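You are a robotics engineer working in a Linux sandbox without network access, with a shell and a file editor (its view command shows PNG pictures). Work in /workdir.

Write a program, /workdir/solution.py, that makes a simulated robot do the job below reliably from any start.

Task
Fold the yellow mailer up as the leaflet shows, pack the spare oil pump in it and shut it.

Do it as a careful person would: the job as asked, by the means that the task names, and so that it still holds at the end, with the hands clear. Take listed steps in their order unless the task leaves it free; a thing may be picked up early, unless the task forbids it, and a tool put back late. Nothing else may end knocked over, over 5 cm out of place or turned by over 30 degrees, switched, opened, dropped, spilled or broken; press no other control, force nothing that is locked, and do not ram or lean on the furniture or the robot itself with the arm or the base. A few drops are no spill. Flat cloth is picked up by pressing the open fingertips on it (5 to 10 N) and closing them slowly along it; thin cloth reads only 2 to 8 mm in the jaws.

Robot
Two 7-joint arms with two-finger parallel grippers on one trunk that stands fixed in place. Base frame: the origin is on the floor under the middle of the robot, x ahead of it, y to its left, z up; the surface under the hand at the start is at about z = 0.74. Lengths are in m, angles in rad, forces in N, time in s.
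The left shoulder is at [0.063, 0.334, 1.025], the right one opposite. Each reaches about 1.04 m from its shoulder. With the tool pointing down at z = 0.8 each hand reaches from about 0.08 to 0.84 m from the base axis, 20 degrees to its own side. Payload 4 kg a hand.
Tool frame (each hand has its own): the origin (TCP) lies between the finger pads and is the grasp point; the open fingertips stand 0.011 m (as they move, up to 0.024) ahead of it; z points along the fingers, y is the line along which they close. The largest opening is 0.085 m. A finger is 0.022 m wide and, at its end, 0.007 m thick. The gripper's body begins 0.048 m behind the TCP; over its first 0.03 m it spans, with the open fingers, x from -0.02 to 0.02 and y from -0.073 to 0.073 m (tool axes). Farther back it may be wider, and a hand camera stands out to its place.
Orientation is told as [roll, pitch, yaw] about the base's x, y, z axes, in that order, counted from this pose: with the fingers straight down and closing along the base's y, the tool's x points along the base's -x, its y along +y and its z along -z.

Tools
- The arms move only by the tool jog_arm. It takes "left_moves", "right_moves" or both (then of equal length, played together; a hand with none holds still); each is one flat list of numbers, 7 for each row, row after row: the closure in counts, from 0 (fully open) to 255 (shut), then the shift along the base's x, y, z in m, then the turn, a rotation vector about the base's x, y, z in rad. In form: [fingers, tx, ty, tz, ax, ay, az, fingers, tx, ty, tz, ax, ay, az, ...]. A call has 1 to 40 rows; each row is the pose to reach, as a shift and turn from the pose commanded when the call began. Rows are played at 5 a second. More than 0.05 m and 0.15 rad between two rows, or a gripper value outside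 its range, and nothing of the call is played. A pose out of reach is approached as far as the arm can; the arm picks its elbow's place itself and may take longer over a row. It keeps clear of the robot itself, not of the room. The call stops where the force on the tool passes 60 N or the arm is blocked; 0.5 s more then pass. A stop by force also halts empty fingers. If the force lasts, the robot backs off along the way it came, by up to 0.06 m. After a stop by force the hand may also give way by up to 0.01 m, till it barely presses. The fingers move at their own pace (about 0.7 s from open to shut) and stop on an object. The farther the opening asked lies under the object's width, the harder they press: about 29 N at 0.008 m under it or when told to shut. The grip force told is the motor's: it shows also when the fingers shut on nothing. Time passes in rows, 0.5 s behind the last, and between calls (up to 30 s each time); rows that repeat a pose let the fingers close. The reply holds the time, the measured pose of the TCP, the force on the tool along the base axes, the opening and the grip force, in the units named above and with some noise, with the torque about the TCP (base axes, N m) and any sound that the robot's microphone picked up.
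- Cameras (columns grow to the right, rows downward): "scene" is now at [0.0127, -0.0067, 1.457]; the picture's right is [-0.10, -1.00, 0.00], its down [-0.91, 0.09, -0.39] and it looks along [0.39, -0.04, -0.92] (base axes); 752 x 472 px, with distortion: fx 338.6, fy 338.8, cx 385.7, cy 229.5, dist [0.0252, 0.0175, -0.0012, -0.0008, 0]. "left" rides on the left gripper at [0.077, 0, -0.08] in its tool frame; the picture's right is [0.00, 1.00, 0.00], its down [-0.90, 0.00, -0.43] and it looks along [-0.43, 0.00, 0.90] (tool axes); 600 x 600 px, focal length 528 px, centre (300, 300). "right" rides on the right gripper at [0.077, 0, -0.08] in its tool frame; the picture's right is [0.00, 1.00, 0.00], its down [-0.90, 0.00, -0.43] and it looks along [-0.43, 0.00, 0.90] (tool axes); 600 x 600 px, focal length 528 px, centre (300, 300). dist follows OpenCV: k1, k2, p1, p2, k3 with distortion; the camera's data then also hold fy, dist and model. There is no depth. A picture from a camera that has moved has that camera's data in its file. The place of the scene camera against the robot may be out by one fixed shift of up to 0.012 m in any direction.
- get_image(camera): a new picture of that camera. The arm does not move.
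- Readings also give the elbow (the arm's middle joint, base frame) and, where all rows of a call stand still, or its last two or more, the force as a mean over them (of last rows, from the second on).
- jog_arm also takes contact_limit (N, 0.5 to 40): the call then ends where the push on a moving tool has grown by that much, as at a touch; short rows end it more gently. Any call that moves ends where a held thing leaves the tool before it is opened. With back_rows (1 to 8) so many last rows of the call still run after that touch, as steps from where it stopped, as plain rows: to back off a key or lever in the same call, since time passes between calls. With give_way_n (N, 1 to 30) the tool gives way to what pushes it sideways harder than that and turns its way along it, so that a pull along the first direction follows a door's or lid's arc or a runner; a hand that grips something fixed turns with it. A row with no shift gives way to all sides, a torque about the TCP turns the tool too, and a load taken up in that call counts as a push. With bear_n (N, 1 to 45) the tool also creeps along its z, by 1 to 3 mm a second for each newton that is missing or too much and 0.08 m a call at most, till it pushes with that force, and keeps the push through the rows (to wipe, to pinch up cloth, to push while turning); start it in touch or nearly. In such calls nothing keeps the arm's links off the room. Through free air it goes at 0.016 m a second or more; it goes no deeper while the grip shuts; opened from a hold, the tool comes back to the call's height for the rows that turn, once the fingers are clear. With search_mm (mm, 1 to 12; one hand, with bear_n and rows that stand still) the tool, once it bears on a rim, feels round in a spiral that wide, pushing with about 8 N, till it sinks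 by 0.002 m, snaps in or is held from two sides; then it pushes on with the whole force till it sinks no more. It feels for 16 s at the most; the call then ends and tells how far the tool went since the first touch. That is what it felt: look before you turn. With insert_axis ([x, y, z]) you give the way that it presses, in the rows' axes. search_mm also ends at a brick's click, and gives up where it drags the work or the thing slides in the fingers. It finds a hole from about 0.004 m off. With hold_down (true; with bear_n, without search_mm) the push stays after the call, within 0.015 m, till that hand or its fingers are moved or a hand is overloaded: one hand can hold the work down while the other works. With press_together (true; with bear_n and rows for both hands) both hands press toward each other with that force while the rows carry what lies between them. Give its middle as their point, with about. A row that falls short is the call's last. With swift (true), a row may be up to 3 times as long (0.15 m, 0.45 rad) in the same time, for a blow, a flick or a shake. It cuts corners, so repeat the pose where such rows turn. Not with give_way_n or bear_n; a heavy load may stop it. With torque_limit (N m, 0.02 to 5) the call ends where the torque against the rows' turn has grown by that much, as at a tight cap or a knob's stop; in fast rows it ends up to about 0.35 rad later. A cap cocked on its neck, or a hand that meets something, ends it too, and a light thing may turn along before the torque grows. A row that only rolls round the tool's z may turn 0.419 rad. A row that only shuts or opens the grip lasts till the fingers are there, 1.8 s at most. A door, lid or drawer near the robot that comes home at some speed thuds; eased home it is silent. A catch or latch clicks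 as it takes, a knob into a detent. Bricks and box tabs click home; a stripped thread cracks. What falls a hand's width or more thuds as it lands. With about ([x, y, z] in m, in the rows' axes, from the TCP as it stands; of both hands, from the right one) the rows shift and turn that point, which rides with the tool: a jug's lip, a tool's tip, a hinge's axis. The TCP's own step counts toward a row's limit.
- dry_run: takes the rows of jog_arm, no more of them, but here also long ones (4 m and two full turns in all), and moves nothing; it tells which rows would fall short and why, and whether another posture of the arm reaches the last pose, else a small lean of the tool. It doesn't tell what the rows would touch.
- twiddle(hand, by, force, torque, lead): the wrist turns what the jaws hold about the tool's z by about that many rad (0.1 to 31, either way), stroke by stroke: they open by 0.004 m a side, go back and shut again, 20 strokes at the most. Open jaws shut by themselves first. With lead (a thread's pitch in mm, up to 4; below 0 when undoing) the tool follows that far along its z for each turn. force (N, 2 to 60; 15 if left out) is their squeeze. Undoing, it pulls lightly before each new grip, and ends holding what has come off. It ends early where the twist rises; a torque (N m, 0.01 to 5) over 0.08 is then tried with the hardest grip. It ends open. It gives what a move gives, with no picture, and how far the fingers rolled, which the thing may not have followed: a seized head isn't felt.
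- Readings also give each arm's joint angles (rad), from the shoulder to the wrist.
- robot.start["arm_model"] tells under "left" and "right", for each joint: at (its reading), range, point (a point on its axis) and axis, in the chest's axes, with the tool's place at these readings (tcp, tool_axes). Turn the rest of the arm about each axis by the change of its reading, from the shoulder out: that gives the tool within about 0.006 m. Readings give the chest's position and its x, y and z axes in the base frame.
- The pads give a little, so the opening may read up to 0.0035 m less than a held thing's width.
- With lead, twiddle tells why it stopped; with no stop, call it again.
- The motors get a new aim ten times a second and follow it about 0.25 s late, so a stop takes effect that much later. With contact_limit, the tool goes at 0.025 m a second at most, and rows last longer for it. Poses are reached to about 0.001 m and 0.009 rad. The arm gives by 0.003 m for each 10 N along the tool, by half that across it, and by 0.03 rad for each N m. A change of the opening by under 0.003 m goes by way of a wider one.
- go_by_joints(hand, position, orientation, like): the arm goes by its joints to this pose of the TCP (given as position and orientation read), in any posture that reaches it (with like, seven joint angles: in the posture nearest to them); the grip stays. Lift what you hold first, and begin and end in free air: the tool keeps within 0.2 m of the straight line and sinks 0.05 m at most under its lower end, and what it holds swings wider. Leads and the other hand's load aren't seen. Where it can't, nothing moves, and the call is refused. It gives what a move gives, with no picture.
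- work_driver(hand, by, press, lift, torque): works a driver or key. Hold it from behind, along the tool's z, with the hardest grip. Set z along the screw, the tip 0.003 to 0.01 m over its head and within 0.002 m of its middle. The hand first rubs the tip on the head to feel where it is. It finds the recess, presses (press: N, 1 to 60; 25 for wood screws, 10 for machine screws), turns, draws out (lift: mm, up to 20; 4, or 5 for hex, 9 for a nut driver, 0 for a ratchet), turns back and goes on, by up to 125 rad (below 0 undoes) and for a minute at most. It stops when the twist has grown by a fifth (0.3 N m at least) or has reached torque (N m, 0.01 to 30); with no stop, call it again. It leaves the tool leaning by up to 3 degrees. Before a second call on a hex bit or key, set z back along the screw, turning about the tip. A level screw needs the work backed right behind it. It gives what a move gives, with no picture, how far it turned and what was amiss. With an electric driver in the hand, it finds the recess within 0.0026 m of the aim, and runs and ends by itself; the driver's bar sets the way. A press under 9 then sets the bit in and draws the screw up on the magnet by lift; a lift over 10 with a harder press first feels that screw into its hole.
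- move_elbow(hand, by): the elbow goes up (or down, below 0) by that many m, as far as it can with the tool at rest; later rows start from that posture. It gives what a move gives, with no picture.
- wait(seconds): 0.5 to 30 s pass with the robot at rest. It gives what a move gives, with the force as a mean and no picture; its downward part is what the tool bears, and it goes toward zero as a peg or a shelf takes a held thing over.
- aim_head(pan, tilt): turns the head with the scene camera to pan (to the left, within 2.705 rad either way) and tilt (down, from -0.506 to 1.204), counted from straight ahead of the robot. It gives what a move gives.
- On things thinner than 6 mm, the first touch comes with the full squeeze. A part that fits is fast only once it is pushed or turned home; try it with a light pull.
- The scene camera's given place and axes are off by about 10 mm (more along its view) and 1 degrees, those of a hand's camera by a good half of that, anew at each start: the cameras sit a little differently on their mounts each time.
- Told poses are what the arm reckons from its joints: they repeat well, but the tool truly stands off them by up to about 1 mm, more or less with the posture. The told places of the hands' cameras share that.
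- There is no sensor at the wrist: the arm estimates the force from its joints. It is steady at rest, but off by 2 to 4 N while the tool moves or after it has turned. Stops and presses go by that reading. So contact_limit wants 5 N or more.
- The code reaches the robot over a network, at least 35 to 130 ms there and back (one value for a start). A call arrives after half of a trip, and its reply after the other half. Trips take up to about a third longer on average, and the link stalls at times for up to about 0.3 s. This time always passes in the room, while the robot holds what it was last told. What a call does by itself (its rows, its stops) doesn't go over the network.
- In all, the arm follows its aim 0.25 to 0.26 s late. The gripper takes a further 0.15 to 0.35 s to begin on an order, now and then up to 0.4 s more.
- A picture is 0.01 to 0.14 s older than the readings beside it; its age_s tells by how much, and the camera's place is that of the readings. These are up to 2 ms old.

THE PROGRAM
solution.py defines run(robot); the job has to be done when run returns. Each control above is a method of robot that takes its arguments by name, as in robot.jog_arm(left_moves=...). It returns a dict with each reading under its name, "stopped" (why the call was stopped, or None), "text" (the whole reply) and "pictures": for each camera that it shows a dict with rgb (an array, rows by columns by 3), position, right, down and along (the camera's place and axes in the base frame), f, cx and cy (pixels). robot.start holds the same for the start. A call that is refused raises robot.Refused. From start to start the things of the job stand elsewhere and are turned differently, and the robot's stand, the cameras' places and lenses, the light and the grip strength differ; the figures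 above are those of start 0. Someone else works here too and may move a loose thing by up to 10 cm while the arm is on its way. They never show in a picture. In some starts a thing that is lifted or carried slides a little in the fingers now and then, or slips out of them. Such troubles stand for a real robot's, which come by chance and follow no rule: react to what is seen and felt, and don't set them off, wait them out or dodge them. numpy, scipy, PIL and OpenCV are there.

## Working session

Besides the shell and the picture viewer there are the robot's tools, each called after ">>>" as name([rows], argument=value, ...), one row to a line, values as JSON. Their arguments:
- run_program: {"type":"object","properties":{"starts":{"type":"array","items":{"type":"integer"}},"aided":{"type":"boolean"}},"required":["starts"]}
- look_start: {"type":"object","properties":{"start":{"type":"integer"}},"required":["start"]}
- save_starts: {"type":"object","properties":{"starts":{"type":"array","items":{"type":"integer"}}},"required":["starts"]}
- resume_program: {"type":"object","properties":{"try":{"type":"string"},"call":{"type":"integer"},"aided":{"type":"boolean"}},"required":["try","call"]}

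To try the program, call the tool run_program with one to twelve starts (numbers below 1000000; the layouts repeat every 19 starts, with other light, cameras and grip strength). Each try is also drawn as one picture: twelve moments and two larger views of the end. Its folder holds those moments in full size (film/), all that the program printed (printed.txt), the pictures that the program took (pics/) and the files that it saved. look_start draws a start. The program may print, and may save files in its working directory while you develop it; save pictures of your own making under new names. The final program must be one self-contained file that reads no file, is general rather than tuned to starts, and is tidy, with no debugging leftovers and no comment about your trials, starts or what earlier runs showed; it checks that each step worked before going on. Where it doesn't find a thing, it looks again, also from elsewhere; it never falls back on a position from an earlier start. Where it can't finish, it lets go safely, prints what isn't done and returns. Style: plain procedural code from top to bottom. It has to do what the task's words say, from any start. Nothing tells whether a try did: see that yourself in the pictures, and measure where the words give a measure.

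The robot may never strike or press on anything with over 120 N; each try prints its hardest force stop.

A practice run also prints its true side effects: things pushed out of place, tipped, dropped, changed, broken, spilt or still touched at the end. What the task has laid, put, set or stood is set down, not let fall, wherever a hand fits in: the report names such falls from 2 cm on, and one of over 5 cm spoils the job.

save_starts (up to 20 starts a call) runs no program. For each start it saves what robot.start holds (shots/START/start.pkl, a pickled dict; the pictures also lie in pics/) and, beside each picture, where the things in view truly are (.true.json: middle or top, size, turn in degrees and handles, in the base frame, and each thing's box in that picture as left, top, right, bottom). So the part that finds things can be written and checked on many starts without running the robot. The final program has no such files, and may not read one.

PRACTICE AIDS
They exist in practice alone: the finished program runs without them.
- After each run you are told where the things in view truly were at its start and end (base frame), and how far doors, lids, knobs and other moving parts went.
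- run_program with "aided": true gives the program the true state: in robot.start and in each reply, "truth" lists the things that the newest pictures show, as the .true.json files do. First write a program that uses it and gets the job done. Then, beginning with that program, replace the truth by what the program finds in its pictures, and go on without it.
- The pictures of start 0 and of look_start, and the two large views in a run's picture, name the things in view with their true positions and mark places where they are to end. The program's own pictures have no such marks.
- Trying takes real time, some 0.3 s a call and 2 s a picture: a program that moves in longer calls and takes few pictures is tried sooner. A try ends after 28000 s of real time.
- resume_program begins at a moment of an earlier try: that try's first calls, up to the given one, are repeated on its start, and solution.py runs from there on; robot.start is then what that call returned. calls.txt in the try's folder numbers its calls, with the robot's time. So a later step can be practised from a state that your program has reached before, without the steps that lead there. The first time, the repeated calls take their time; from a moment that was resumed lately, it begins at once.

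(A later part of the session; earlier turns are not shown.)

View /workdir/runs/075_start1906/film.png

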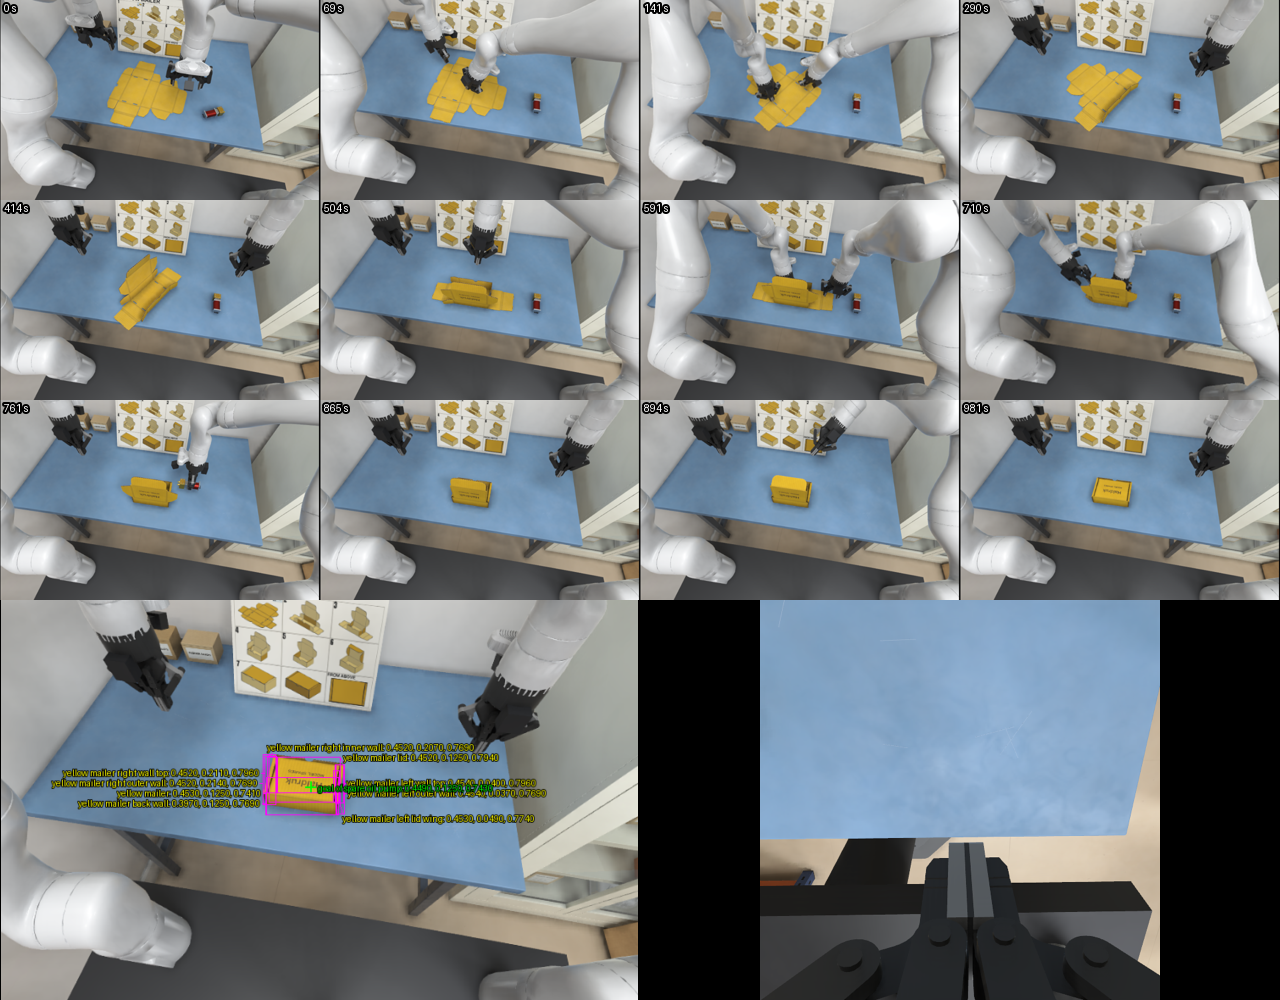

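View /workdir/v/ends075.png

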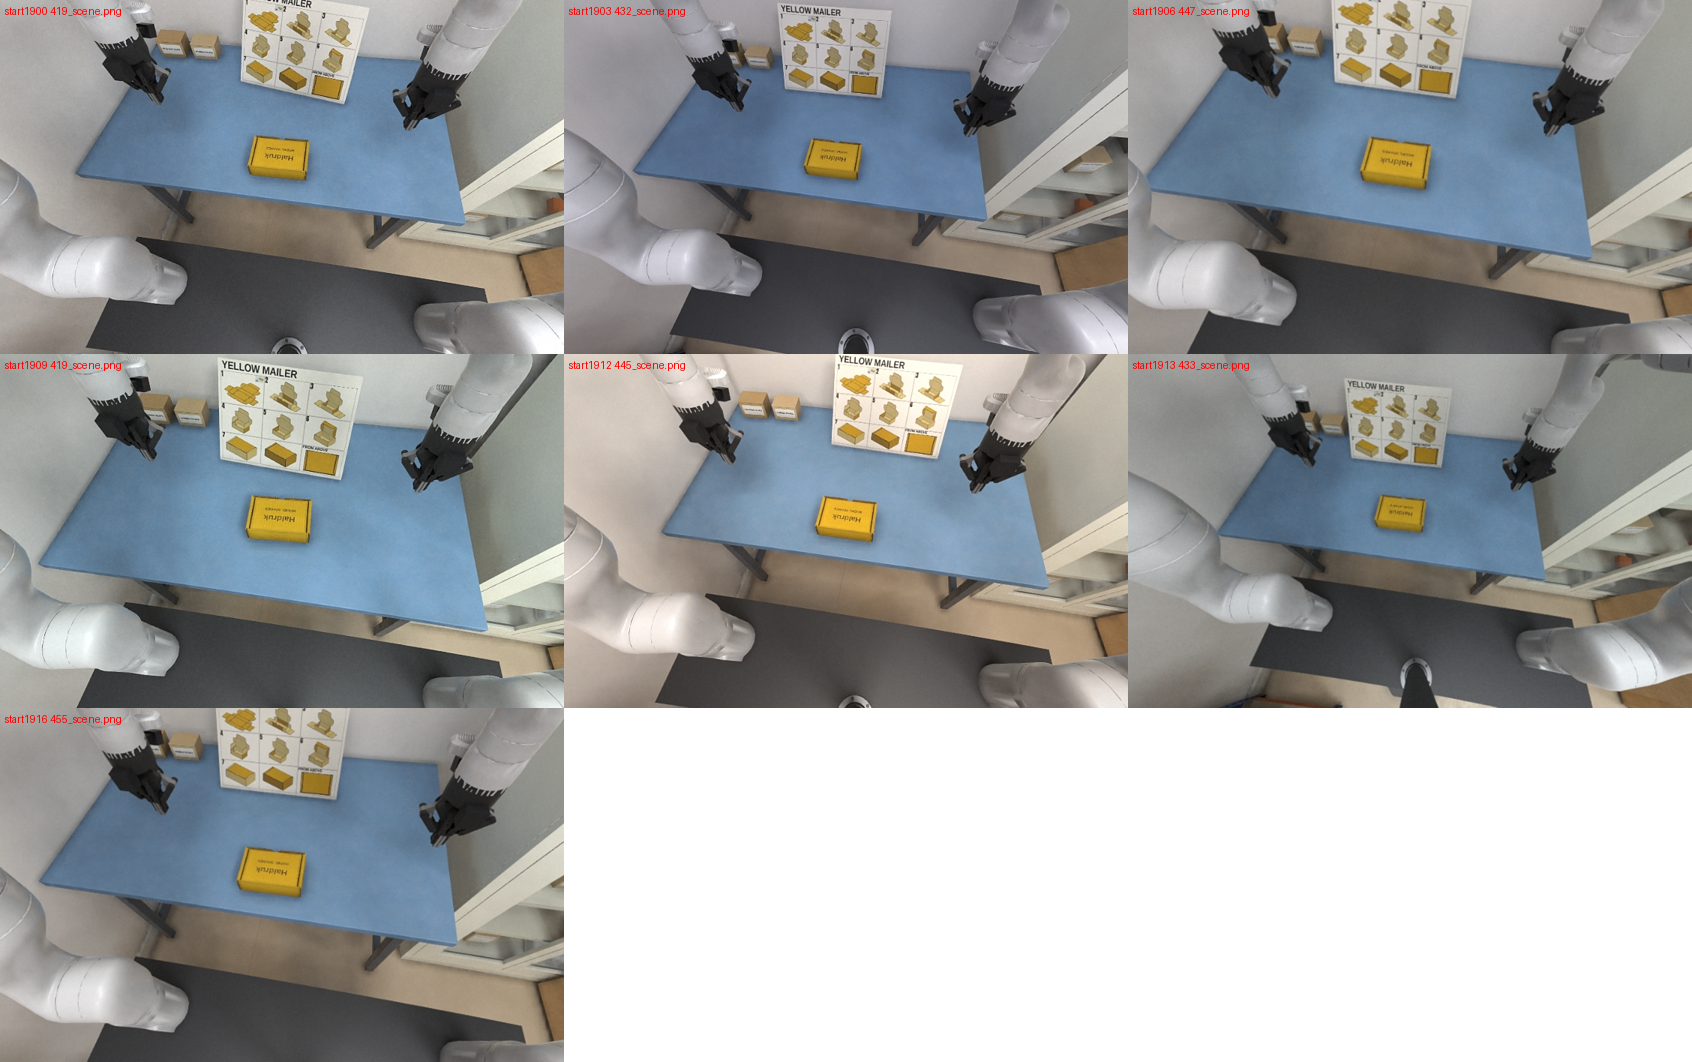

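```bash
cd /workdir && cmp solution.py runs/075_start1906/solution.py && echo same; grep -n "has moved" -B8 -A3 solution.py | head -60; for d in runs/074_start*; do echo "== $d"; cat $d/printed.txt; done
```

```text
same
548-
549-
550-def arrive(hand, hover, elbow_in=0):
551-    """Swings a hand to its pose over the mailer and makes sure that the mailer has stayed where it was."""
552-    before = S.frame
553-    swing(hand, hover, elbow_in)
554-    locate(hand)
555-    if np.hypot(*(S.frame - before)[:2]) > 20 or abs(wrap(S.frame[2] - before[2])) > 10:
556:        raise Failed('the mailer has moved')
557-
558-
559-def press(touches, newtons):
--
745-    S.mirror = 1
746-    pump = find_pump()
747-    pump[2] = heading + (pump[2] - heading + 90) % 180 - 90
748-    yaw = min((90, 270), key=lambda yaw: abs(wrap(pump[2] + yaw - 270)) + abs(wrap(heading + yaw - 270)))
749-    swing('right', drawn_back(pump_grip(pump, yaw), 110))
750-    for height in (110, 110, 50):
751-        before, pump = pump, pump_below(pump, yaw, height)
752-    if np.hypot(*(pump - before)[:2]) > 15:
753:        raise Failed('the pump has moved')
754-    go({'right': opened(pump_grip(pump, yaw), 70)}, 15)
755-    go({'right': opened(pump_grip(pump, yaw), PUMP_SQUEEZE)}, hold=3)
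756-    if not holds_pump():
--
805-            inward = SHOULDERS[hand][:2] - S.frame[:2]
806-            lean = inward / np.hypot(*inward) * np.clip((np.hypot(*inward) - 480) / 9, -5, 25) + vec(0, 8 * side)
807-            ways[hand].append(on_card(0, 0, lean, 180 + stroke * (k / 15 - 0.5)))
808-    S.frame = mailer
809-    for hand in HANDS:
810-        swing(hand, up(ways[hand][0], 100))
811-    view = look('scene')[0]
812-    if (silhouette(view, numbers()) & view.table).sum() > 0.12 * silhouette(view, numbers()).sum():
813:        raise Failed('the blank has moved')
814-    press({hand: way[0] for hand, way in ways.items()}, 12)
815-    go({hand: way + S.pose[hand] - way[0] for hand, way in ways.items()}, 8, 4, hold=1)
816-    let_go(*HANDS)
== runs/074_start1088
Done: the mailer is folded, the pump is in it and the lid is shut.
== runs/074_start1199
Done: the mailer is folded, the pump is in it and the lid is shut.
== runs/074_start1310
Done: the mailer is folded, the pump is in it and the lid is shut.
== runs/074_start1421
move the pump aside: the pump slipped out of the fingers
Done: the mailer is folded, the pump is in it and the lid is shut.
== runs/074_start200
Done: the mailer is folded, the pump is in it and the lid is shut.
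== runs/074_start311
Done: the mailer is folded, the pump is in it and the lid is shut.
== runs/074_start422
Done: the mailer is folded, the pump is in it and the lid is shut.
== runs/074_start533
pack the pump: the pump slipped out of the fingers
Done: the mailer is folded, the pump is in it and the lid is shut.
== runs/074_start644
Done: the mailer is folded, the pump is in it and the lid is shut.
== runs/074_start755
Done: the mailer is folded, the pump is in it and the lid is shut.
== runs/074_start866
Done: the mailer is folded, the pump is in it and the lid is shut.
== runs/074_start977
Done: the mailer is folded, the pump is in it and the lid is shut.
```

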